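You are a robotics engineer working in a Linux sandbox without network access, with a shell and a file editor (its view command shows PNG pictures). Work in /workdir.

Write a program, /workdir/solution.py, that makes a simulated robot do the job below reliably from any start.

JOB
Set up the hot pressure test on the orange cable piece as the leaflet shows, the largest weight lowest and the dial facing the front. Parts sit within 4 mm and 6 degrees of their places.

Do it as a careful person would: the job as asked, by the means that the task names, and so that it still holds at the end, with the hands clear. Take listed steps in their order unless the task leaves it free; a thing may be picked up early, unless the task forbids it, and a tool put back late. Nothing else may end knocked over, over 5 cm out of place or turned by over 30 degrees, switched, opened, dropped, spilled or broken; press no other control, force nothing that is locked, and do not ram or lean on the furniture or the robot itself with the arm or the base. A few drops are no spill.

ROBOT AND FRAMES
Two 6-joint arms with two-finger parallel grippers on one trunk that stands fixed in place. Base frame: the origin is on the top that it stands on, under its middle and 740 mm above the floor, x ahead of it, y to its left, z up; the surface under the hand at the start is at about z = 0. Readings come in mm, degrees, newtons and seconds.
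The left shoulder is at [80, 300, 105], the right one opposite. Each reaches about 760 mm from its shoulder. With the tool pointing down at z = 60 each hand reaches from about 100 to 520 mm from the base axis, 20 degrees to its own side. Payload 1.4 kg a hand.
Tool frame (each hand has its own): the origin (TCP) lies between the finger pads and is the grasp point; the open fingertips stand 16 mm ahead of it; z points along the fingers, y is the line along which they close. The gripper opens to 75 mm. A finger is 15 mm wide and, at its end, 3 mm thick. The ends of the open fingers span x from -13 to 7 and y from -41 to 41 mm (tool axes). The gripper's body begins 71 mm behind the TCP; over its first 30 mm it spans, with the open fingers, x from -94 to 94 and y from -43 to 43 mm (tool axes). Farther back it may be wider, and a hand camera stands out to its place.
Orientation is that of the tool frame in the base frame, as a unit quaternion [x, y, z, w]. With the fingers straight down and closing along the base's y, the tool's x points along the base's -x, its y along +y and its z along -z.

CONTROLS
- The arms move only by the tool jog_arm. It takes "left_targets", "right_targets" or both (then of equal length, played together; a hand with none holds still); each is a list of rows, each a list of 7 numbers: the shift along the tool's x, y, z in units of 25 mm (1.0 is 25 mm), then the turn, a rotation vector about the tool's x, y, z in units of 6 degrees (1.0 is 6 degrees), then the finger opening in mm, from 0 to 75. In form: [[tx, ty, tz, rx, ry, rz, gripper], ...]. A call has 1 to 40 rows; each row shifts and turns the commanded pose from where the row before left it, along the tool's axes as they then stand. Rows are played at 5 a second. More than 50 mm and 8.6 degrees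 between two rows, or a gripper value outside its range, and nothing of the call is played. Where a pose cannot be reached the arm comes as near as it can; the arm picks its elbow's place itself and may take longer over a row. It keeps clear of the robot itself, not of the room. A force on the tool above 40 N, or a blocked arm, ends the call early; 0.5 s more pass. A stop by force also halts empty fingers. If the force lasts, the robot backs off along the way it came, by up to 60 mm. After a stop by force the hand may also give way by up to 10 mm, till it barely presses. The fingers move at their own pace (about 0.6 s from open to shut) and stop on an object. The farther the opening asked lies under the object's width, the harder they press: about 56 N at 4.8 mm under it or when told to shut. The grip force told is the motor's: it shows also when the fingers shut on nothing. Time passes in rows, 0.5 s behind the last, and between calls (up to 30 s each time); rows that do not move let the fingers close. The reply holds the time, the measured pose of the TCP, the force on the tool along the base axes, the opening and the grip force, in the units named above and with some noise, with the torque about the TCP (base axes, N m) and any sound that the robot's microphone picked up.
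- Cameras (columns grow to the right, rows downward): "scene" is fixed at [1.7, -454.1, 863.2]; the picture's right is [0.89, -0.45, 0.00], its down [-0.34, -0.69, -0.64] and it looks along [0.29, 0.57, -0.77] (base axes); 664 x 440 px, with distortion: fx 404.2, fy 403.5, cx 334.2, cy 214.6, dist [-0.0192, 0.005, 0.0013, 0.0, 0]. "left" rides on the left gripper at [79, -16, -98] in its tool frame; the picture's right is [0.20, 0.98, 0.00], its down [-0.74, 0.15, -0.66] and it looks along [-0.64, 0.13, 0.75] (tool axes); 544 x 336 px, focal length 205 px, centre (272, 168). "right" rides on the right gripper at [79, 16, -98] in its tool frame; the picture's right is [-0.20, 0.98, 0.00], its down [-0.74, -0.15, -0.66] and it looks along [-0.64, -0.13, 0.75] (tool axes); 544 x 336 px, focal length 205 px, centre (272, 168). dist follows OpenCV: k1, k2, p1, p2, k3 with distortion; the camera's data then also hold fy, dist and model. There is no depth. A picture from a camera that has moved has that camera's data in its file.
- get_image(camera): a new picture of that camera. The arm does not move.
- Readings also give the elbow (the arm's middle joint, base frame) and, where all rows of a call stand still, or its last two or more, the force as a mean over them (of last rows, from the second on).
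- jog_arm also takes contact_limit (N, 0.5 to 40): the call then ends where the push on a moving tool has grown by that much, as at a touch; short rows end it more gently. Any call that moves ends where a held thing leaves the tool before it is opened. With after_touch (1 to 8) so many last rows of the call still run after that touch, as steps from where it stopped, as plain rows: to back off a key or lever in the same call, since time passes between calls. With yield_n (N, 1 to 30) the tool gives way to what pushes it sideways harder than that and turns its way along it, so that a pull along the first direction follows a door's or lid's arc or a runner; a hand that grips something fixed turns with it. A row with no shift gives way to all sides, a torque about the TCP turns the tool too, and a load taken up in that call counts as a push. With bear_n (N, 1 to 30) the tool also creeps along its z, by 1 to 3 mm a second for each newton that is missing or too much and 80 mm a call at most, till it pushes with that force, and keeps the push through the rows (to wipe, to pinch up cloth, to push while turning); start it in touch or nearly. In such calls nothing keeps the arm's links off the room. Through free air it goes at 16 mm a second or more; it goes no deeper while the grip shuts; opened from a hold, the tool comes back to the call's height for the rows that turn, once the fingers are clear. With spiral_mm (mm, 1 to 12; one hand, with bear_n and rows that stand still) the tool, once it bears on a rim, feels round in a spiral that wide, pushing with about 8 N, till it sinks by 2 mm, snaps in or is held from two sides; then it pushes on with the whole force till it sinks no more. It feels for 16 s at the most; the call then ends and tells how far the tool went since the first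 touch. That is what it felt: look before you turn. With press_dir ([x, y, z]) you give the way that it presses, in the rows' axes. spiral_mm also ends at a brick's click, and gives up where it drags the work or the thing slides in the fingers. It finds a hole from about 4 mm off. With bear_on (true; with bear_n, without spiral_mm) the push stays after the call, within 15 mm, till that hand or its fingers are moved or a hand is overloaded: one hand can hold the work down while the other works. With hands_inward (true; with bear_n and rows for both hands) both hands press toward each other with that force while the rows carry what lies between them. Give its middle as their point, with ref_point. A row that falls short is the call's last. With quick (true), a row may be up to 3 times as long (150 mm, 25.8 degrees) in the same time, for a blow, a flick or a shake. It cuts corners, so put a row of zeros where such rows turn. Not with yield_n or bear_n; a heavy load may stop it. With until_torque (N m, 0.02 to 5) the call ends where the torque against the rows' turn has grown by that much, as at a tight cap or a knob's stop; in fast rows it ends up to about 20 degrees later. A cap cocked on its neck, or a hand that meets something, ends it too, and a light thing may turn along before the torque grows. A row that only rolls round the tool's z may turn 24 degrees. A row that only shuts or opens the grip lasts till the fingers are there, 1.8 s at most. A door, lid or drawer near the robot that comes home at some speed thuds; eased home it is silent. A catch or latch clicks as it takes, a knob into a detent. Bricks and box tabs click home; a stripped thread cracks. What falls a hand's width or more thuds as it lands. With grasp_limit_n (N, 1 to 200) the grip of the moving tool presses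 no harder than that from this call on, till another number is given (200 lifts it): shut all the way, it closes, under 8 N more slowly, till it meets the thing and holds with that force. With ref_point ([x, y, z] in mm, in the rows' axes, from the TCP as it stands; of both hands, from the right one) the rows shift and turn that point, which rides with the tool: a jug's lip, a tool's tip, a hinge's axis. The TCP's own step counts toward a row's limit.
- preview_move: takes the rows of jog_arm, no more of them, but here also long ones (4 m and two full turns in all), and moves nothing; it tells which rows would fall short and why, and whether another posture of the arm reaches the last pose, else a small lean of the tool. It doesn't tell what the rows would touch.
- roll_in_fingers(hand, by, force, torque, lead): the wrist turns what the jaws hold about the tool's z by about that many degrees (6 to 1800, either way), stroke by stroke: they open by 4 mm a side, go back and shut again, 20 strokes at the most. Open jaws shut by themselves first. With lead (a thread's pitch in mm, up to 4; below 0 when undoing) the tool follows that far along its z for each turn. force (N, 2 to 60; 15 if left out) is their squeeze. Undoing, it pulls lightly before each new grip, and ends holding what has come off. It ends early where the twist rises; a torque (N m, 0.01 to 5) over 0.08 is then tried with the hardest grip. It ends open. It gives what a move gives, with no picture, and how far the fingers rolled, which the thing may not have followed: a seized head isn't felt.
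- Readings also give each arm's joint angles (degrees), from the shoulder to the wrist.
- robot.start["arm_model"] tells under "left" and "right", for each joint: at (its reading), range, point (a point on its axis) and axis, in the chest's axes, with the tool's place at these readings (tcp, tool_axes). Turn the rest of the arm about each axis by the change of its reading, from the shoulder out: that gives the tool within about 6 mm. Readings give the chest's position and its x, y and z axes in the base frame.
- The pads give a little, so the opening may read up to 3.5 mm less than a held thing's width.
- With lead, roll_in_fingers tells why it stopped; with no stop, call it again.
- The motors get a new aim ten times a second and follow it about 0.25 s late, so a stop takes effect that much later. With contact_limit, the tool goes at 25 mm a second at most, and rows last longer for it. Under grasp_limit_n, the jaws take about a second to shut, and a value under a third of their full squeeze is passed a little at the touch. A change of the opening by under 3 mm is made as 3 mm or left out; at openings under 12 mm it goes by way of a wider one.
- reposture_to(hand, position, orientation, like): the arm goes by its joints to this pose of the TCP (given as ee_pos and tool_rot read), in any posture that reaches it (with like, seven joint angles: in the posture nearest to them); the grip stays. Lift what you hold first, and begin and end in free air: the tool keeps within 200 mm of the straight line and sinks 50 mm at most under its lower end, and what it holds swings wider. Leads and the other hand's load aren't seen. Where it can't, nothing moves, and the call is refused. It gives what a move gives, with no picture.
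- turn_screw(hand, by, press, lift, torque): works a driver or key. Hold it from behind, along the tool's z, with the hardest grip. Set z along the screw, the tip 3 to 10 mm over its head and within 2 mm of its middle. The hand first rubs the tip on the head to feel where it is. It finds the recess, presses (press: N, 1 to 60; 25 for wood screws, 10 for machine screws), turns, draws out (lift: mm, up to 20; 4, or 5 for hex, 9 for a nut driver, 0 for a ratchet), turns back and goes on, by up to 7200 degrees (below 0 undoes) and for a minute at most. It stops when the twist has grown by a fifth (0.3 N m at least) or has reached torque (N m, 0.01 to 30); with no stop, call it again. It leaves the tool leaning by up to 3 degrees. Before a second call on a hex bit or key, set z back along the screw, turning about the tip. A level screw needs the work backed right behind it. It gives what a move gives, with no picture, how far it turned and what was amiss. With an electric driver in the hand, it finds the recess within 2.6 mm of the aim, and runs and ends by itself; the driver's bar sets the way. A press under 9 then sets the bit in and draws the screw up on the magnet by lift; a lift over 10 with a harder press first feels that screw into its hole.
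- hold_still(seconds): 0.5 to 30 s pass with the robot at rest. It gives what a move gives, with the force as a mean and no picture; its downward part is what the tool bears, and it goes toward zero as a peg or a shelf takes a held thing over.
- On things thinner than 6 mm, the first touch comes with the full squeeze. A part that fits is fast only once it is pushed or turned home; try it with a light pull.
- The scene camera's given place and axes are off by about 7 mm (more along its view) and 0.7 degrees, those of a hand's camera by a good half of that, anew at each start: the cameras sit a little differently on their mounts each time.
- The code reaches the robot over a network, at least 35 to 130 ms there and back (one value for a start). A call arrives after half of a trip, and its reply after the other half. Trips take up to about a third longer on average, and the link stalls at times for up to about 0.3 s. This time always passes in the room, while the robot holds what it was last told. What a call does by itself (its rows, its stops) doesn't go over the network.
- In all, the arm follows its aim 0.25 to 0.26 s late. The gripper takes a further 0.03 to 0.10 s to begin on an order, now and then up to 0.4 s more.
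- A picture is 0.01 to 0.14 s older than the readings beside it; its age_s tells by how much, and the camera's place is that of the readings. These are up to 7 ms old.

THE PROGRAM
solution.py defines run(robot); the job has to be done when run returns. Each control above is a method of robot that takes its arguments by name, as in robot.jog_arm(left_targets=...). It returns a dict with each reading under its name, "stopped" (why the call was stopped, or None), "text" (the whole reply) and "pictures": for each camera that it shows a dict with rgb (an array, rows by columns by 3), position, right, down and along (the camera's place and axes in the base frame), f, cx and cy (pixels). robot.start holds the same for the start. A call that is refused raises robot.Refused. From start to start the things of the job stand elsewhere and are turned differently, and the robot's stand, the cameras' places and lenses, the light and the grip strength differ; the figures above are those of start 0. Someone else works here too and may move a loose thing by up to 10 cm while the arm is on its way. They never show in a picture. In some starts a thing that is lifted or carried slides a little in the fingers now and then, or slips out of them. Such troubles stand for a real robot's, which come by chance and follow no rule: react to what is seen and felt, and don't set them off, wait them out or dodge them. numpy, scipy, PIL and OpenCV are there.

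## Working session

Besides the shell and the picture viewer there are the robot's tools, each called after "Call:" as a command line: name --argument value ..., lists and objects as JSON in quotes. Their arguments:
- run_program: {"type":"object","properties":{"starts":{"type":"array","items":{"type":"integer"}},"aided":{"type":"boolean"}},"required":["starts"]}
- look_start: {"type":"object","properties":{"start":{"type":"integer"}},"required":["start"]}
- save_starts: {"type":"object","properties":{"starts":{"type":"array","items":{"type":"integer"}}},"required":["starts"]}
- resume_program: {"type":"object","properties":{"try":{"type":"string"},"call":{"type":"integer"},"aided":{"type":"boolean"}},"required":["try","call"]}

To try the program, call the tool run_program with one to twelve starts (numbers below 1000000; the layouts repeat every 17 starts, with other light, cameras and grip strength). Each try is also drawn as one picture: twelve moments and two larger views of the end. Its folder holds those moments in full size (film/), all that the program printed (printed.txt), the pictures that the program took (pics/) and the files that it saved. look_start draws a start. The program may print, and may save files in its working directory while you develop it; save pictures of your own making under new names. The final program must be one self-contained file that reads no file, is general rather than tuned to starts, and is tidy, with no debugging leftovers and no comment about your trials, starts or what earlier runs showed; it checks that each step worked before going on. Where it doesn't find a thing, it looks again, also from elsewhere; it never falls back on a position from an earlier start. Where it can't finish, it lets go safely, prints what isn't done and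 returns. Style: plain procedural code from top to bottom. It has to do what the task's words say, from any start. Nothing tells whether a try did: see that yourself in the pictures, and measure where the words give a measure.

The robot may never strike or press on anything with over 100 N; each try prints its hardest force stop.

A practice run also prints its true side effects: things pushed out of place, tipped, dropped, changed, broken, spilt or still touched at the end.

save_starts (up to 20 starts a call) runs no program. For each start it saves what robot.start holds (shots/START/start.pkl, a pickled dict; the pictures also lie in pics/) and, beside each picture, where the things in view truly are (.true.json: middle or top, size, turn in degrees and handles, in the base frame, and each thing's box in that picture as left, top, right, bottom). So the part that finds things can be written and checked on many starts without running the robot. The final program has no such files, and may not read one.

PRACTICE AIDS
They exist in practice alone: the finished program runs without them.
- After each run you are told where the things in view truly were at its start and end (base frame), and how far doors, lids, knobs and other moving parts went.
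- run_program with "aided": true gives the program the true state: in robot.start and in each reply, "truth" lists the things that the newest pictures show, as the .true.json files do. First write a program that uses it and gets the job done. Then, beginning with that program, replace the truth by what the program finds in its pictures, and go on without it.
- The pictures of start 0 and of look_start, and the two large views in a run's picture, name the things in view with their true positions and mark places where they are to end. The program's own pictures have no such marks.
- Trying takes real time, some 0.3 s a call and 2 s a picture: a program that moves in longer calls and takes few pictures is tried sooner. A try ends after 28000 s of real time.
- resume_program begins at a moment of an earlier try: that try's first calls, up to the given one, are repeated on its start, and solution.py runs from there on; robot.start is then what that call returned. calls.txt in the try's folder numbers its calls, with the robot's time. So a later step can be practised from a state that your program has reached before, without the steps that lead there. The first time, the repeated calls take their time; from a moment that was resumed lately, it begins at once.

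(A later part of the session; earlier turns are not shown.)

```bash
cd /workdir; cat src/b_see.py
```

```text
# ---------------------------------------------------------------- pictures

def ramp(values, zero, one):
    return np.clip((values - zero) / (one - zero), 0, 1)


def project(hand, points):
    focal, cx, cy = ARMS[hand]['lens']
    return points[..., :2] / np.maximum(points[..., 2:], 1) * focal + [cx, cy]


def rays_through(hand, pixels):
    focal, cx, cy = ARMS[hand]['lens']
    return np.concatenate([(pixels - [cx, cy]) / focal, np.ones(pixels.shape[:-1] + (1,))], -1)


def on_level(hand, pixels, height):
    """Where the rays through these pixels meet a level plane, and how far they go to it."""
    camera = camera_of(hand)
    rays = unit(rays_through(hand, pixels)) @ camera[:3, :3].T
    way = (height - camera[2, 3]) / np.minimum(rays[..., 2], -1e-3)
    return camera[:3, 3] + way[..., None] * rays, np.abs(way)


def develop(hand, rgb):
    """A picture with maps of how well each pixel suits each colour, white-balanced on the green top."""
    soft = cv2.GaussianBlur(rgb.astype(np.float32), (0, 0), 0.6) + 1
    pixels = np.dstack(np.meshgrid(np.arange(0, rgb.shape[1], 4), np.arange(0, rgb.shape[0], 4)))
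    sample = soft[::4, ::4]
    green = (sample[..., 1] > np.maximum(1.04 * sample[..., 2], sample[..., 0])) & (sample[..., 1] > 55)
    green &= (on_level(hand, pixels, 0)[1] < 600) & (sample[..., 2] > 0.6 * sample[..., 1])
    if green.sum() > 200:
        ARMS[hand]['top colour'] = np.median(sample[green], 0)
    balanced = soft * np.float32([115, 145, 120] / ARMS[hand].get('top colour', np.array([115, 145, 120])))
    hue, saturation, value = cv2.split(cv2.cvtColor(balanced, cv2.COLOR_RGB2HSV))
    hue = (hue + 30) % 360 - 30
    vivid = ramp(saturation, 0.22, 0.36) * ramp(saturation * value, 7, 16)

    def band(a, b, c, d):
        return vivid * np.minimum(ramp(hue, a, b), ramp(hue, d, c))

    maps = np.zeros((ROBOT + 1,) + hue.shape, np.float32)
    tint = np.log(balanced / np.float32([115, 145, 120]))
    off = np.hypot(tint[..., 0] - tint[..., 1], tint[..., 2] - tint[..., 1])
    maps[TABLE] = ramp(off, 0.2, 0.09) * ramp(value, 70, 100)
    maps[BLUE] = band(175, 195, 235, 250)
    maps[RED] = band(-25, -15, 7, 12)
    maps[ORANGE] = band(4, 9, 21, 26)
    maps[WOOD] = np.maximum(band(19, 24, 37, 43), band(19, 24, 50, 65) * ramp(value, 130, 100))
    maps[BRASS] = band(30, 36, 66, 85)
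    maps[STEEL] = np.clip(1 - maps[TABLE] - np.maximum(maps[BLUE], band(-25, -15, 66, 85)), 0, 1)
    maps[PALE] = maps[STEEL] * ramp(value, 75, 110)
    maps[DARK] = ramp(value, 90, 55)
    return dict(hand=hand, soft=soft * np.float32(145 / np.median(soft[..., 1].max(1))), maps=maps)


def in_picture(picture, pixels, border=3):
    height, width = picture['soft'].shape[:2]
    return ((pixels > border) & (pixels < [width - 1 - border, height - 1 - border])).all(-1)


def suits(picture, colour, pixels):
    _, height, width = picture['maps'].shape
    at = np.rint(pixels).astype(int)
    return picture['maps'][colour, at[..., 1].clip(0, height - 1), at[..., 0].clip(0, width - 1)]


def scenery(hand, names):
    """What the camera has before it: shape, pose in the camera, and the margin that it hides."""
    back = inverse(camera_of(hand))
    other = 'left' if hand == 'right' else 'right'
    scene = [(hand_shape(ARMS[h]['gap']), back @ pose_of(h), margin) for h, margin in ((hand, 1.5), (other, 10))]
    return scene + [(FRAMEWORK + arm_shape(other), back, 8)] + [
        (SHAPES[name], back @ pose_of(name), -0.3) for name in names]


def cast(scene, rays):
    """How far along each ray the first solid lies, and its colour."""
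    nearest, colours = np.full(len(rays), np.inf), np.full(len(rays), TABLE)
    slopes = rays[:, :2] / rays[:, 2:]
    for shape, pose, grow in scene:
        eye, local = inverse(pose)[:3, 3], rays @ pose[:3, :3]
        for solid in shape:
            ends = carry(pose, solid['corners'])
            span = ends[:, :2] / np.maximum(ends[:, 2:], 1)
            if (ends[:, 2].max() < 0 or (span.min(0) > slopes.max(0) + 0.05).any()
                    or (span.max(0) < slopes.min(0) - 0.05).any()):
                continue
            t = entry(solid, eye, local, grow)
            colours[t < nearest] = solid['colour']
            nearest = np.minimum(nearest, t)
    return nearest, colours


def covered(picture, names):
    """Mask of the pixels that the robot and these things take up."""
    hand = picture['hand']
    height, width = picture['soft'].shape[:2]
    if 'robot' not in picture:
        pixels = np.dstack(np.meshgrid(np.arange(1.5, width, 4), np.arange(1.5, height, 4)))
        hit = np.isfinite(cast(scenery(hand, []), rays_through(hand, pixels.reshape(-1, 2)))[0])
        picture['robot'] = cv2.resize(np.uint8(hit.reshape(pixels.shape[:2])), (width, height))
    mask = picture['robot'].copy()
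    for shape, pose, _ in scenery(hand, names)[3:]:
        for ends in (carry(pose, solid['corners']) for solid in shape):
            if ends[:, 2].min() > 5:
                cv2.fillConvexPoly(mask, cv2.convexHull(np.rint(project(hand, ends)).astype(np.int32)), 1)
    return cv2.dilate(mask, np.ones((5, 5), np.uint8)) > 0


def contour(picture, shape, pose, scene):
    """The visible outline: points, normals in the picture, the colours due on both sides, and the solids."""
    hand = picture['hand']
    spacing = max(np.linalg.norm(pose[:3, 3]), 100) / ARMS[hand]['lens'][0] * 2.5
    points, directions, solids = outline(shape, inverse(pose)[:3, 3], spacing)
    seen = carry(pose, points)
    pixels = project(hand, seen)
    along = project(hand, seen + 0.1 * directions @ pose[:3, :3].T) - pixels
    normals = unit(along)[:, ::-1] * [1, -1]
    keep = np.flatnonzero((seen[:, 2] > 25) & in_picture(picture, pixels) & (np.hypot(*along.T) * seen[:, 2] > 4))
    sides = np.zeros((2, 0), int)
    if len(keep):
        rays = np.vstack([rays_through(hand, pixels[keep] + side * normals[keep]) * seen[keep, 2:]
                          for side in (0, -1.5, 1.5)])
        nearest, colours = (a.reshape(3, -1) for a in cast(scene + [(shape, pose, -0.3)], rays))
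        clear = (nearest[0] > 1) & ((nearest[1:] > 1) | (colours[1:] != ROBOT)).all(0)
        keep, sides = keep[clear], colours[1:, clear]
    return points[keep], normals[keep], sides, solids[keep]


def find_edges(picture, pixels, normals, sides, reach):
    """Look along each normal for the edge: its offset in pixels and how convincing it is."""
    pitch = max(0.5, reach / 10)
    offsets = np.arange(-round(reach / pitch) - 5, round(reach / pitch) + 6) * pitch
    line = pixels[:, None] + offsets[:, None] * normals[:, None]
    profile = 0
    for aside in (-0.8, 0, 0.8):
        at = np.float32(line + aside * normals[:, None, ::-1] * [1, -1])
        profile = profile + cv2.remap(picture['soft'], at[..., 0], at[..., 1], cv2.INTER_CUBIC,
                                      borderMode=cv2.BORDER_REPLICATE) / 3
    change = profile[:, 2:] - profile[:, :-2]
    grey = change.mean(2, keepdims=True)
    strength = np.sqrt(np.sum((change - 0.65 * grey) ** 2, 2))
    before, here, after = strength[:, 3:-5], strength[:, 4:-4], strength[:, 5:-3]
    lean = suits(picture, sides[0][:, None], line) - suits(picture, sides[1][:, None], line)
    count = here.shape[1]
    split = sum(lean[:, 5 - k:5 - k + count] - lean[:, 5 + k:5 + k + count] for k in (2, 3, 4)) / 3
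    plain = (sides[0] == sides[1])[:, None]
    benefit = np.where((sides == STEEL).any(0), 0.55, 0.25)[:, None]
    merit = here / (here + 4) * np.where(plain, 0.5 * (reach < 5), np.clip(benefit + split, 0.05, 1))
    merit = merit * (here >= before) * (here >= after) * in_picture(picture, line[:, 5:-5], 1)
    best = np.arange(len(pixels)), (merit * np.exp(-(offsets[5:-5] / reach) ** 2)).argmax(1)
    fine = (before - after)[best] / np.minimum((before - 2 * here + after)[best], -1e-6)
    return offsets[5:-5][best[1]] + pitch / 2 * fine.clip(-1, 1), merit[best]


def pixel_slopes(hand, seen, normals, origin):
    """How far points move along their normals for each entry of a step about origin."""
    push = np.c_[normals, -np.sum(normals * seen[:, :2], 1) / seen[:, 2]] * ARMS[hand]['lens'][0] / seen[:, 2:]
    return np.c_[push, np.radians(np.cross(seen - origin, push))]


def fit(picture, shape, start, prior, scene, widest=20):
    """Fit a shape's pose in the camera to the picture's edges, from start with covariance prior."""
    hand, pose, reach = picture['hand'], start, None
    firmness = np.linalg.inv(prior + 1e-6 * np.eye(6))
    for attempt in range(12):
        if attempt % 3 == 0:
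            points, normals, sides, solids = contour(picture, shape, pose, scene)
        if len(points) < 12:
            return dict(count=0, score=0, pose=pose)
        seen = carry(pose, points)
        slopes = pixel_slopes(hand, seen, normals, pose[:3, 3])
        if reach is None:
            reach = np.clip(3 * np.sqrt(np.sum(slopes @ prior * slopes, 1).max()), 3, widest)
        offsets, merit = find_edges(picture, project(hand, seen), normals, sides, max(reach, 2))
        noise, step, gone = max(reach / 4, 0.4), np.zeros(6), step_between(start, pose)
        for _ in range(3):
            weights = merit ** 2 / (noise ** 2 + (offsets - slopes @ step) ** 2) / 2
            information, pull = slopes.T * weights @ slopes, slopes.T * weights @ offsets
            step = np.linalg.solve(information + firmness, pull - firmness @ gone)
        pose = moved(pose, step)
        if reach < 1.3:
            break
        reach *= 0.85 if np.abs(slopes @ step).max() > reach / 2 else 0.6
    telling = (sides[0] != sides[1]) & (sides != MIRROR).all(0)
    match = ramp(merit * ramp(np.abs(offsets - slopes @ step), 1.5, 0.6), 0.15, 0.45)[telling]
    shares = np.bincount(solids[telling])[solids[telling]] ** -0.5
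    return dict(pose=pose, information=information, pull=pull + information @ gone, count=len(match),
                score=match @ shares / (shares.sum() + 0.1), misfit=gone @ firmness @ gone)


def calibrate_seat(picture):
    """Learn where the camera sits from the outlines of the open fingers."""
    hand = picture['hand']
    strokes = [([6.4, 2.6, 17], [6.5, 7.4, -10.7], 6), ([6.5, 7.4, -10.7], [6.6, 22.5, -47.5], 14),
               ([-46, 0, -46], [-7.5, 0, 14], 14), ([6, -0.1, 16], [6.4, 2.6, 17], 1)]
    points, directions = [], []
    for side in (-1, 1):
        for a, b, count in strokes:
            a, b = ((np.array(p) + [0, ARMS[hand]['gap'] / 2, 0]) * [1, side, 1] for p in (a, b))
            points.append(a + np.outer((np.arange(count) + 1) / (count + 1), b - a))
            directions.append(np.tile(side * unit(b - a), (count, 1)))
    points, directions = np.vstack(points), np.vstack(directions)
    start, by_state = linearised(lambda state: inverse(camera_seat(hand, state)))
    prior, pose, grey = by_state @ COVARIANCE @ by_state.T, start, picture['soft'].mean(2)
    firmness = np.linalg.inv(prior)
    for reach in (16, 12, 8, 5, 3, 2, 2):
        seen = carry(pose, points)
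        pixels = project(hand, seen)
        normals = unit(project(hand, seen + 0.1 * directions @ pose[:3, :3].T) - pixels)[:, ::-1] * [-1, 1]
        slopes = pixel_slopes(hand, seen, normals, pose[:3, 3])
        reach = min(reach, 2 + 3 * np.sqrt(np.sum(slopes @ prior * slopes, 1).max()))
        along = np.arange(-reach - 1, reach + 1.1, 0.5)
        at = np.float32(pixels[:, None] + along[:, None] * normals[:, None])
        profile = cv2.remap(grey, at[..., 0], at[..., 1], cv2.INTER_CUBIC)
        rise = profile[:, 2:] - profile[:, :-2]
        before, here, after = rise[:, :-2], rise[:, 1:-1], rise[:, 2:]
        merit = np.maximum(here, 0) * (here >= before) * (here >= after) / (profile[:, :-4] + 20)
        best = np.arange(len(points)), merit.argmax(1)
        fine = (before - after)[best] / np.minimum((before - 2 * here + after)[best], -1e-6)
        offsets, step, gone = along[2:-2][best[1]] + fine.clip(-1, 1) / 4, np.zeros(6), step_between(start, pose)
        for _ in range(4):
            weights = ramp(merit[best], 0.05, 0.3) / ((reach / 5) ** 2 + (offsets - slopes @ step) ** 2) / 2
            information, pull = slopes.T * weights @ slopes, slopes.T * weights @ offsets
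            step = np.linalg.solve(information + firmness, pull - firmness @ gone)
        pose = moved(pose, step)
    if np.mean(np.abs(offsets - slopes @ step) < 0.6) > 0.6:
        absorb(by_state, information, pull + information @ gone, np.diag([.15, .15, .4, .1, .1, .1]) ** 2)


# ---------------------------------------------------------------- finding things

# How each thing may lie on the top, the colour to look for, and a point of it that has this colour.
UPRIGHT = np.eye(4)
LIES = {
    'base': [UPRIGHT], 'holder': [UPRIGHT], 'rest': [UPRIGHT],
    'bridge': [UPRIGHT, shift(z=12) @ turn('x', 90), shift(z=22) @ turn('x', 180)],
    'cable': [shift(z=31), shift(z=11)],
    'yoke': [UPRIGHT, shift(z=3) @ turn('x', 18), shift(z=12) @ turn('x', 90)],
    'gauge': [shift(z=10) @ turn('x', -90), shift(z=10) @ turn('x', 90)],
}
LIES.update({name: [UPRIGHT] for name in WEIGHTS})
LIES.update({name: [shift(z=6) @ turn('x', 90)] for name in RODS})
MARKS = {BLUE: ['base'], WOOD: ['holder', 'rest'], RED: ['bridge'], ORANGE: ['cable'],
         BRASS: ['yoke', *WEIGHTS], PALE: ['gauge'], STEEL: RODS}
LABEL = np.array([[x, y, 12] for x in (-72, -62, -52, -42, -32) for y in (-43, -31)], float)
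GRID = np.dstack(np.meshgrid(np.arange(-500, 1000, 10), np.arange(-1100, 1100, 10), [0], indexing='ij'))
FOOT_DISTANCE = np.hypot(GRID[..., 0] - 60, np.abs(GRID[..., 1]) - 300)
HOME = (FOOT_DISTANCE < 170) | ((np.abs(GRID[..., 0] - 170) < 320) & (np.abs(GRID[..., 1]) < 380))
ROOM = dict(looks=np.zeros(HOME.shape), green=np.zeros(HOME.shape), front=0, dropped=False)


def lying_spread(name):
    if name == 'yoke':
        return [40, 40, 4, 10, 10, 30]
    if name == 'cable':
        return [40, 40, 3, 1.5, 1.5, 30]
    if name in ('base', 'holder', 'rest'):
        return [40, 40, 0.3, 0.2, 0.2, 30]
    return [40, 40, 0.6, 0.8, 0.8, 30]


def filling(shape):
    """Points spread through each sizeable solid of a shape, with their colours."""
    random = np.random.default_rng(0)
    points, colours = [], []
    for solid in shape:
        ends = solid['corners']
        inside = random.uniform(ends.min(0), ends.max(0), (200, 3))
        inside = inside[distance(solid, inside) < -0.8][:int(np.ptp(ends, axis=0).max() / 4) + 5]
        points += list(inside)
        colours += [solid['colour']] * len(inside)
    return np.array(points), np.array(colours)


FILLING = {name: filling(shape) for name, shape in SHAPES.items()}


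def trust_floor(name, pose):
    """The least error of one picture's fit: larger along the view and for rough things."""
    sight, far = unit(pose[:3, 3]), np.linalg.norm(pose[:3, 3])
    floor = np.diag([(0.1 + far / 1500) ** 2] * 3 + [(0.2 + far / 1000) ** 2] * 3)
    floor[:3, :3] += np.outer(sight, sight) * (far * far / 2500 / np.ptp(corners(SHAPES[name]), axis=0).max() * 3) ** 2
    return floor * (4 if name in ('holder', 'rest', 'cable') else 1)


def expected_view(hand, name):
    return linearised(lambda state: inverse(camera_of(hand, state)) @ pose_of(name, state))


def present():
    return [name for name in NAMES if name in THINGS and not THINGS[name]['lost']]


def track(picture, name):
    """Fit a known thing where it is expected and learn from it. True, False, or None if it is not in view."""
    hand = picture['hand']
    start, slopes = expected_view(hand, name)
    far = np.linalg.norm(start[:3, 3])
    if far > 620:
        return None
    prior = slopes @ COVARIANCE @ slopes.T + trust_floor(name, start)
    result = fit(picture, SHAPES[name], start, prior, scenery(hand, [n for n in present() if n != name]))
    picture['fits'][name] = result
    vague = np.trace(prior[:3, :3]) > (far / 25) ** 2
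    if result['count'] < (45 if vague else 15):
        return None
    if result['score'] < (0.65 if vague else 0.5) or result['misfit'] > 40:
        return False if result['count'] > 25 else None
    absorb(slopes, result['information'], result['pull'], trust_floor(name, start))
    return True


def guesses(picture, name, colour, pixels, taken):
    """The likeliest poses on the top of a thing that shows as this patch of colour."""
    hand, random = picture['hand'], np.random.default_rng(0)
    back = inverse(camera_of(hand))
    points, colours = FILLING[name]
    marked = points[np.isin(colours, (colour, MIRROR))]
    found = []
    for odd, lie in enumerate(LIES[name][:1 if name in ('bridge', 'cable') and not ROOM['dropped'] else None]):
        poses = turn('z', random.uniform(0, 360, 1500)) @ lie
        anchors = carry(poses, random.choice(marked, 1500)[:, None])[:, 0]
        poses = frame(on_level(hand, random.choice(pixels, 1500), anchors[:, 2])[0] - anchors) @ poses
        for spread in (1, 0.4, 0):
            at = project(hand, carry(back @ poses, points))
            known = in_picture(picture, at, 0)
            index = np.rint(np.where(known[..., None], at, 0)).astype(int)
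            known &= ~taken[index[..., 1], index[..., 0]]
            agree = np.maximum(suits(picture, np.where(colours == MIRROR, STEEL, colours), at), suits(picture, colour, at))
            scores = np.where(known, agree, 0.6).mean(1)
            poses = poses[np.argsort(-scores)[:40]]
            if spread:
                poses = moved(np.repeat(poses, 12, 0), random.normal(size=(480, 6)) * [5, 5, 0, 0, 0, 8] * spread)
        middles = carry(poses, points).mean(1)
        apart = np.abs(step_between(poses[0], poses)[:, 5]) + np.linalg.norm(middles - middles[0], axis=1) > 25
        if scores.max() > 0.55:
            found += [(pose, odd > 0) for pose in [poses[0], *poses[apart][:int(name not in WEIGHTS)]]]
    return found


def try_poses(picture, name, poses):
    """Fits of a thing from these first poses, with their merit. What is partly hidden counts for less."""
    hand = picture['hand']
    scene, axes = scenery(hand, present()), np.kron(np.eye(2), camera_of(hand)[:3, :3].T)
    results = []
    for pose, odd in poses:
        start, slopes = linearised(lambda state: inverse(camera_of(hand, state)) @ pose)
        prior = slopes @ COVARIANCE @ slopes.T + axes @ np.diag(np.square(lying_spread(name))) @ axes.T
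        result = fit(picture, SHAPES[name], start, prior, scene, 9)
        seen = carry(result['pose'], FILLING[name][0])
        shown = np.mean(in_picture(picture, project(hand, seen)) & (cast(scene, seen)[0] > 1))
        shortfall = max(0, (0.9 if name in ('gauge', 'cable', *RODS) else 0.6) - shown)
        merit = result['score'] - 3 / (result['count'] + 5) - 2 * shortfall - 0.04 * odd
        results.append(dict(result, name=name, first=pose, merit=merit))
    return results


def adopt(picture, result):
    """Enter a newly found thing, at the place of its fit."""
    name, first, hand = result['name'], result['first'], picture['hand']
    if name in THINGS and name in ('base', 'holder') and (pose_of(name)[:3, 0] @ first[:3, 0]) < 0:
        first, result['pose'] = first @ turn('z', 180), result['pose'] @ turn('z', 180)
    put(name, None, first, lying_spread(name))
    start, slopes = expected_view(hand, name)
    absorb(slopes, result['information'], result['information'] @ step_between(start, result['pose']),
           trust_floor(name, start))
    picture['fits'][name] = result
    picture['seen'][name] = True


def search(picture):
    """Look for the things that are not accounted for among the unexplained patches of colour."""
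    hand = picture['hand']
    green = np.uint8(picture['maps'][TABLE] > 0.5)
    islands = cv2.morphologyEx(cv2.morphologyEx(green, cv2.MORPH_OPEN, np.ones((5, 5))), cv2.MORPH_CLOSE,
                               cv2.getStructuringElement(cv2.MORPH_ELLIPSE, (91, 91))) > 0
    for colour, names in MARKS.items():
        if set(names) <= set(present()) or (colour == STEEL and not ROOM['dropped']):
            continue
        taken = covered(picture, present())
        patches = (picture['maps'][colour] > 0.5) & ~taken & (islands | (colour not in (PALE, STEEL)))
        patches = cv2.morphologyEx(np.uint8(patches), cv2.MORPH_OPEN, np.ones((3, 3)))
        _, labels, stats, centres = cv2.connectedComponentsWithStats(patches)
        for k in np.argsort(-stats[1:, 4])[:14] + 1:
            patch = (labels == k) & ~taken
            spot, way = on_level(hand, centres[k], 10)
            area = patch.sum() * (way / ARMS[hand]['lens'][0]) ** 2
            ring = (cv2.dilate(np.uint8(patch), np.ones((13, 13))) > 0) & ~patch & ~taken
            if (way > 560 or patch.sum() < 25 or not 120 < area < (60000 if colour in (BLUE, WOOD) else 9000)
                    or np.hypot(spot[0] - 60, abs(spot[1]) - 300) > 720 or green[ring].sum() < 0.15 * ring.sum()):
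                continue
            pixels = np.argwhere(patch)[:, ::-1].astype(float)
            results = [result for name in names if name not in present()
                       for result in try_poses(picture, name, guesses(picture, name, colour, pixels, taken))]
            best = max(results, key=lambda result: result['merit'], default=None)
            if best:
                picture['tried'].append(best)
            if best and best['merit'] > 0.62 and best['misfit'] < 20:
                adopt(picture, best)
                taken = covered(picture, present())


def search_holder(picture):
    """Look for the rods in the holder's holes, whichever way round it stands."""
    if not picture['seen'].get('holder'):
        return
    missing = [name for name in RODS if name not in THINGS or (THINGS[name]['lost'] and THINGS[name]['on'] == 'holder')]
    if not missing:
        return
    hand, spread = picture['hand'], [1, 1, 0.5, 1.2, 1.2, 1]
    scene = scenery(hand, present())
    holes = {'outer rod': -60, 'inner rod': -10}
    options = []
    for way in (1, -1):
        seats = {name: shift(way * holes[name], 0, 6) for name in missing}
        results = []
        for name, seat in seats.items():
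            start, slopes = linearised(lambda state: inverse(camera_of(hand, state)) @ pose_of('holder', state) @ seat)
            results.append(fit(picture, ROD, start, slopes @ COVARIANCE @ slopes.T + np.diag([2.] * 6), scene, 5))
        options.append((min(result['score'] * (result['count'] > 25) for result in results), seats))
    (worse, _), (better, seats) = sorted(options, key=lambda option: option[0])
    if better > 0.5 and better > worse + 0.15:
        for name, seat in seats.items():
            put(name, 'holder', seat, spread)
            picture['seen'][name] = track(picture, name)


def read_label(picture):
    """Add up the evidence on which side of the base its yellow label is."""
    hand = picture['hand']
    scene = scenery(hand, present())
    for way in (1, -1):
        seen = carry(inverse(camera_of(hand)) @ pose_of('base'), LABEL * [way, way, 1])
        pixels = project(hand, seen)
        clear = in_picture(picture, pixels) & (cast(scene, seen)[0] > 1)
        ROOM['front'] += way * np.sum(clear * (suits(picture, BRASS, pixels) - suits(picture, BLUE, pixels)))


def map_room(picture):
    """Where the top has not shown green, a wall or the leaflet may stand: note how far each spot is from that."""
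    hand = picture['hand']
    seen = carry(inverse(camera_of(hand)), GRID)
    pixels = project(hand, seen)
    far = np.linalg.norm(seen, axis=2)
    valid = (seen[..., 2] > 30) & (far < 8 * camera_of(hand)[2, 3]) & (far < 900) & in_picture(picture, pixels)
    index = np.rint(pixels[valid]).astype(int)
    valid[valid] = ~covered(picture, list(THINGS))[index[:, 1], index[:, 0]]
    picture['shown'] = valid * ramp(far, 600, 450)
    ROOM['looks'] += valid
    ROOM['green'] += valid & (suits(picture, TABLE, pixels) > 0.9)
    free = (ROOM['green'] > 0.25 * ROOM['looks']) | (HOME & (ROOM['looks'] == 0)) | (FOOT_DISTANCE < 120)
    for name in THINGS:
        if THINGS[name]['on'] is None:
            local = carry(inverse(pose_of(name)), GRID + [0, 0, 8])
            free |= np.min([distance(solid, local) for solid in SHAPES[name]], 0) < 25
    blocked = cv2.morphologyEx(np.uint8(~free), cv2.MORPH_CLOSE, np.ones((3, 3)))
    blocked = cv2.morphologyEx(blocked, cv2.MORPH_OPEN, np.ones((9, 9)))
    ROOM['space'] = 10 * (distance_transform_edt(1 - blocked) - distance_transform_edt(blocked))


def interpret(hand, rgb):
    """Learn all that a picture of this hand tells. Gives, for each thing in view, whether it was where expected."""
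    picture = dict(develop(hand, rgb), seen={}, fits={}, tried=[])
    arm = ARMS[hand]
    if arm['gap'] > 70 and arm.get('calibrations', 0) < 5:
        arm['calibrations'] = arm.get('calibrations', 0) + 1
        calibrate_seat(picture)
    COVARIANCE[SLOT[hand], SLOT[hand]] += np.diag(np.r_[0.01 * ARM_SPREAD[:18], 0.3 * ARM_SPREAD[WANDER], [0] * 6] ** 2)
    seen = picture['seen']
    for name in [name for name in NAMES if name in THINGS] * 2:
        seen[name] = seen.get(name) or track(picture, name)
    for name in seen:
        if seen[name] is not None:
            THINGS[name]['lost'] = not seen[name]
    search(picture)
    search_holder(picture)
    if picture['seen'].get('base'):
        read_label(picture)
    map_room(picture)
    return picture
```

```bash
cd /workdir; cat src/c_move.py
```

```text
# ---------------------------------------------------------------- keeping clear

OTHER = {'left': 'right', 'right': 'left'}
SKIN = {name: np.vstack([outline(shape, np.array(eye), 12)[0] for eye in ([900, 0, 900], [0, 900, 900])])
        for name, shape in SHAPES.items()}
TUCKED = np.array([0, -22, 90, 86, 0, 0.])


def held_by(hand):
    return [name for name in THINGS if THINGS[name]['on'] == hand]


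def hand_balls(hand, gap):
    """Balls (x, y, z, radius) that make up a hand, in its tool frame."""
    balls = []
    for z in (16.5, 11, 5, *range(-3, -68, -9)):
        far, near, thick = (np.interp(-z, -FINGER[:, 0], FINGER[:, k]) for k in (1, 2, 3))
        balls += [[x, side * (gap / 2 + y), z, 0] for x in np.linspace(far, near, int((near - far) / 12) + 2)
                  for side in (-1, 1) for y in (0, thick)]
    wide = max(gap / 2 + 12, 36)
    balls += [[x, y, -82, 15] for x in np.linspace(-80, -6, 6) for y in np.linspace(-wide, wide, 6)]
    balls += [[-44, 0, z, 34] for z in (-115, -140, -165)]
    lens = camera_seat(hand)[:3] @ [0, 0, -12, 1]
    return np.array(balls + [[*p, 7] for p in np.linspace([-12, 0, -112], lens, 9)] + [[*lens, 19]])


def spine(hand, q):
    """Points along an arm from its elbow to its fingers, for each set of joint angles."""
    at = [(arm_foot(hand) @ f)[..., None, :3, 3] for f in links(q)[1:]]
    share = np.arange(4)[:, None] / 4
    return np.concatenate([a + share * (b - a) for a, b in zip(at, at[1:])] + at[-1:], -2)


def clearance(hand, q, gap, ignore=(), floor=0):
    """How far an arm and its load stay from all else, for each set of joint angles. Fingertips may go lower."""
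    balls = hand_balls(hand, gap)
    tips = np.flatnonzero(balls[:, 2] > 10)
    for name in set(held_by(hand)) - set(ignore):
        points = carry(inverse(pose_of(hand)) @ pose_of(name), SKIN[name])
        balls = np.vstack([balls, np.c_[points, np.zeros(len(points))]])
    points = np.concatenate([carry(true_tool(hand, q), balls[:, :3]), spine(hand, q)[:, :8]], 1)
    points[:, tips, 2] += 6
    cells = np.clip(np.rint((points - GRID[0, 0])[..., :2] / 10), 0, np.array(HOME.shape) - 1).astype(int)
    gaps = np.minimum(points[..., 2] - floor,
                      ROOM['space'][cells[..., 0], cells[..., 1]] + np.minimum(points[..., 2] / 2.2, 45) + 10)
    obstacles = [(SHAPES[name], pose_of(name)) for name in THINGS
                 if name not in ignore and THINGS[name]['on'] != hand]
    obstacles += [([solid], np.eye(4)) for solid in FRAMEWORK]
    if OTHER[hand] not in ignore:
        obstacles += [(arm_shape(OTHER[hand]), np.eye(4)), (hand_shape(75), pose_of(OTHER[hand]))]
    low, high = points.min(1), points.max(1)
    for shape, pose in obstacles:
        ends = carry(pose, corners(shape))
        start, end = ends.min(0) - 65, ends.max(0) + 65
        rows = np.flatnonzero(((high > start) & (low < end)).all(1))
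        row, column = np.nonzero(((points[rows] > start) & (points[rows] < end)).all(2))
        near = rows[row], column
        local = carry(inverse(pose), points[near])
        gaps[near] = np.min([gaps[near]] + [distance(solid, local) for solid in shape], 0)
    return (gaps - np.r_[balls[:, 3], np.full(8, 42)]).min(1)


def joint_line(hand, start, end, pace):
    """Joint angles from start (left out) to end, so that the hand goes by pace mm at most."""
    travel = np.linalg.norm(np.diff(spine(hand, np.linspace(start, end, 5)), axis=0), axis=2).sum(0).max()
    count = int(max(travel, 3 * np.abs(end - start)[3:].sum()) / pace) + 1
    return np.linspace(start, end, count + 1)[1:]


def raised(hand, q):
    """This posture, and some with the hand higher up and nearer to the arm's foot."""
    inward = -turn('z', q[0])[:3, 0]
    steps = np.array([up * np.array([0, 0, 1]) + back * inward for up in (45, 100, 170) for back in (0, 70, 150)])
    options = np.clip(joint_angles(frame(steps) @ links(q)[-1]), LOWEST + 3, HIGHEST - 3)
    return [q, *options[np.isfinite(options).all(1)]]


def route(hand, goal, floor=0):
    """Joint angles at the corners of the clearest short way to the goal, or None."""
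    start, gap = ARMS[hand]['q'], ARMS[hand]['gap']
    least = min(clearance(hand, np.array([start, goal]), gap, floor=floor).min() - 1, 8)

    def cost(a, b):
        room = clearance(hand, joint_line(hand, a, b, 14), gap, floor=floor)
        return np.sum(1 + (40 / np.maximum(room, 2)) ** 3) if room.min() > least else np.inf

    firsts = [(q, cost(start, q) if k else 0) for k, q in enumerate(raised(hand, start))]
    lasts = [(q, cost(q, goal) if k else 0) for k, q in enumerate(raised(hand, goal))]
    options = [(there + back, len(joint_line(hand, a, b, 14)), a, b) for a, there in firsts for b, back in lasts]
    best, way = np.inf, None
    for ends, length, a, b in sorted(options, key=lambda option: option[0] + option[1]):
        if ends + 1.5 * length < best:
            total = ends + cost(a, b)
            if total < best:
                best, way = total, [a, b, goal]
    return way


# ---------------------------------------------------------------- moving

# How far each joint trails its command, for friction.
PLAY = np.array([.2, .5, .45, .42, .4, .2])
ROW_UNITS = np.array([25, 25, 25, 6, 6, 6])


def jog(robot, hand, commands, **options):
    """Send commanded poses as rows. False if the robot stopped on the way."""
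    arm = ARMS[hand]
    for first in range(0, len(commands), 40):
        chain = np.array([arm['command'], *commands[first:first + 40]])
        steps = step_between(np.eye(4), inverse(chain[:-1]) @ chain[1:]) / ROW_UNITS
        rows = np.c_[steps, np.full(len(steps), arm['opening'])].tolist()
        reply = robot.jog_arm(**{hand + '_targets': rows}, **options)
        take_readings(reply)
        arm['command'] = chain[-1]
        if reply['stopped']:
            print(f'The {hand} arm stopped: {reply["stopped"]}')
            arm.update(command=arm['reading'], doubt=1)
            return False
    return True


def follow(robot, hand, path, free=True):
    """Go through these joint angles, leading each joint by its play. In free air, learn from where it ends."""
    arm = ARMS[hand]
    lead = np.clip(joint_angles(inverse(arm_foot(hand)) @ arm['command']) - arm['q'], -PLAY, PLAY)
    aims = []
    for before, q in zip([arm['q'], *path], path):
        lead = np.clip(lead + 4 * (q - before), -PLAY, PLAY)
        aims.append(q + lead)
    commands = [arm['command']]
    for pose in arm_foot(hand) @ links(np.array(aims))[-1]:
        commands += list(straight(commands[-1], pose, 45, 8))
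    if not jog(robot, hand, commands[1:] + commands[-1:]):
        return False
    if free:
        doubt = arm.get('doubt', 0.2)
        error = np.clip(arm['q'] - path[-1], -2, 2)
        arm.update(command=arm_foot(hand) @ links(aims[-1] + doubt * error)[-1], doubt=max(0.2, 0.6 * doubt))
    return True


def grip(robot, hand, opening):
    ARMS[hand]['opening'] = float(np.clip(opening, 0, 75))
    return jog(robot, hand, [ARMS[hand]['command']] * 4)


def slide(robot, hand, tool, pace=8, free=True):
    """Move the tool on a straight line."""
    path = angles_for(hand, straight(pose_of(hand), tool, pace, pace / 3))
    if not np.isfinite(path).all():
        return False
    return follow(robot, hand, np.clip(path, LOWEST, HIGHEST), free)


def settle(robot, hand, tool, tolerance, point=(0, 0, 0), tries=5):
    """Correct until this point of the tool is within tolerance of its aim; height counts for less."""
    for _ in range(tries):
        miss = (carry(tool, [point]) - carry(pose_of(hand), [point]))[0]
        if np.linalg.norm(miss * [1, 1, 0.6]) < tolerance:
            break
        if not slide(robot, hand, tool):
            return False
    return True


def travel(robot, hand, goal, floor=0):
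    """Take an arm to these joint angles by a clear way."""
    way = route(hand, goal, floor)
    if way is None:
        return False
    path = np.vstack([joint_line(hand, a, b, 22) for a, b in zip([ARMS[hand]['q'], *way], way)])
    return follow(robot, hand, path)


def make_room(robot, hand, postures, floor=0):
    """Fold the other arm away if it stands near these postures of this one."""
    other = OTHER[hand]
    needed = spine(hand, postures).reshape(-1, 3)
    options = np.vstack([ARMS[other]['q'], TUCKED + np.outer(np.arange(-100, 101, 20), [1, 0, 0, 0, 0, 0])])
    apart = np.linalg.norm(spine(other, options)[:, :, None] - needed, axis=3).min((1, 2))
    if apart[0] > 240:
        return
    merit = np.minimum(apart, 380) - 0.3 * np.abs(options[:, 0])
    merit -= 6 * np.maximum(60 - clearance(other, options, ARMS[other]['gap'], [hand], floor), 0)
    for k in np.argsort(-merit)[:4]:
        if k == 0 or travel(robot, other, options[k], floor):
            return


def go(robot, hand, goal, floor=0):
    if not joint_room(goal) > -1:
        return False
    make_room(robot, hand, np.linspace(ARMS[hand]['q'], goal, 6), floor)
    return travel(robot, hand, goal, floor)


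def rise(robot, hand):
    """Lift a hand straight up from its first pose, leaning it no more than its wrist needs."""
    start, swing = ARMS[hand]['reading'], ARMS[hand]['q'][0]
    leans = turn('z', swing) @ turn('y', -np.arange(45)) @ turn('z', -swing)
    path = []
    for up in np.arange(8, 232 - start[2, 3], 8):
        options = joint_angles(inverse(arm_foot(hand)) @ frame(start[:3, 3] + [0, 0, up], (leans @ start)[:, :3, :3]))
        path.append(options[np.argmax(joint_room(options) > 1.5)])
    follow(robot, hand, path)


# ---------------------------------------------------------------- looking

def look(robot, hand):
    """Take a picture with this hand and learn from it."""
    picture = robot.get_image(camera=hand)['pictures'][hand]
    note_tool(hand, camera_reading(picture) @ inverse(ARMS[hand]['seat']))
    return interpret(hand, picture['rgb'])


def viewpoints(hand, random, count=900):
    """Joint angles of random postures that hold the camera over the top."""
    swing, out, up, lean, aside, roll = random.uniform([-125, 120, 150, -5, -35, -100], [125, 470, 330, 50, 35, 100],
                                                       (count, 6)).T
    tools = turn('z', swing) @ shift(out, 0, up) @ turn('y', -lean) @ turn('x', aside) @ DOWN @ turn('z', roll)
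    q = joint_angles(tools)
    return q[joint_room(q) > 3]


def view_gains(hand, q, interest):
    """How much of the interesting ground the camera would show, beside its own fingers."""
    cells = interest[::4, ::4] > 0.01
    seen = carry(inverse(true_tool(hand, q) @ camera_seat(hand)), GRID[::4, ::4][cells])
    across, along = np.moveaxis(seen[..., :2] / np.maximum(seen[..., 2:], 1), -1, 0)
    shown = (np.abs(across) < 1.15) & (along > -0.7) & (along < -0.05) & (seen[..., 2] > 50)
    return (shown * ramp(np.linalg.norm(seen, axis=2), 560, 400)) @ interest[::4, ::4][cells]


def explore(robot, wanted, interest, views, hands=tuple(SIDE)):
    """Look from one new place after another, over the ground of most interest, until the wanted things are known."""
    random = np.random.default_rng(int(ROOM['looks'].sum()))
    for _ in range(views):
        if set(wanted) <= set(present()):
            break
        floor = 0 if set(NAMES) <= set(THINGS) else 80 if set(RODS) <= set(THINGS) else 165
        options = []
        for hand in hands:
            q = viewpoints(hand, random)
            ground = interest * ramp(ROOM['space'], -250, 0)
            gains = view_gains(hand, q, ground) / (1 + np.abs(q - ARMS[hand]['q']).sum(1) / 500)
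            gains *= clearance(hand, q, ARMS[hand]['gap'], [OTHER[hand]], floor) > 45
            options += [(gains[k], hand, q[k]) for k in np.argsort(-gains)[:3] if gains[k] > 0]
        for _, hand, q in sorted(options, key=lambda option: -option[0]):
            if go(robot, hand, q, floor):
                interest = interest * (1 - 0.8 * look(robot, hand)['shown'])
                break
    return set(wanted) <= set(present())
```

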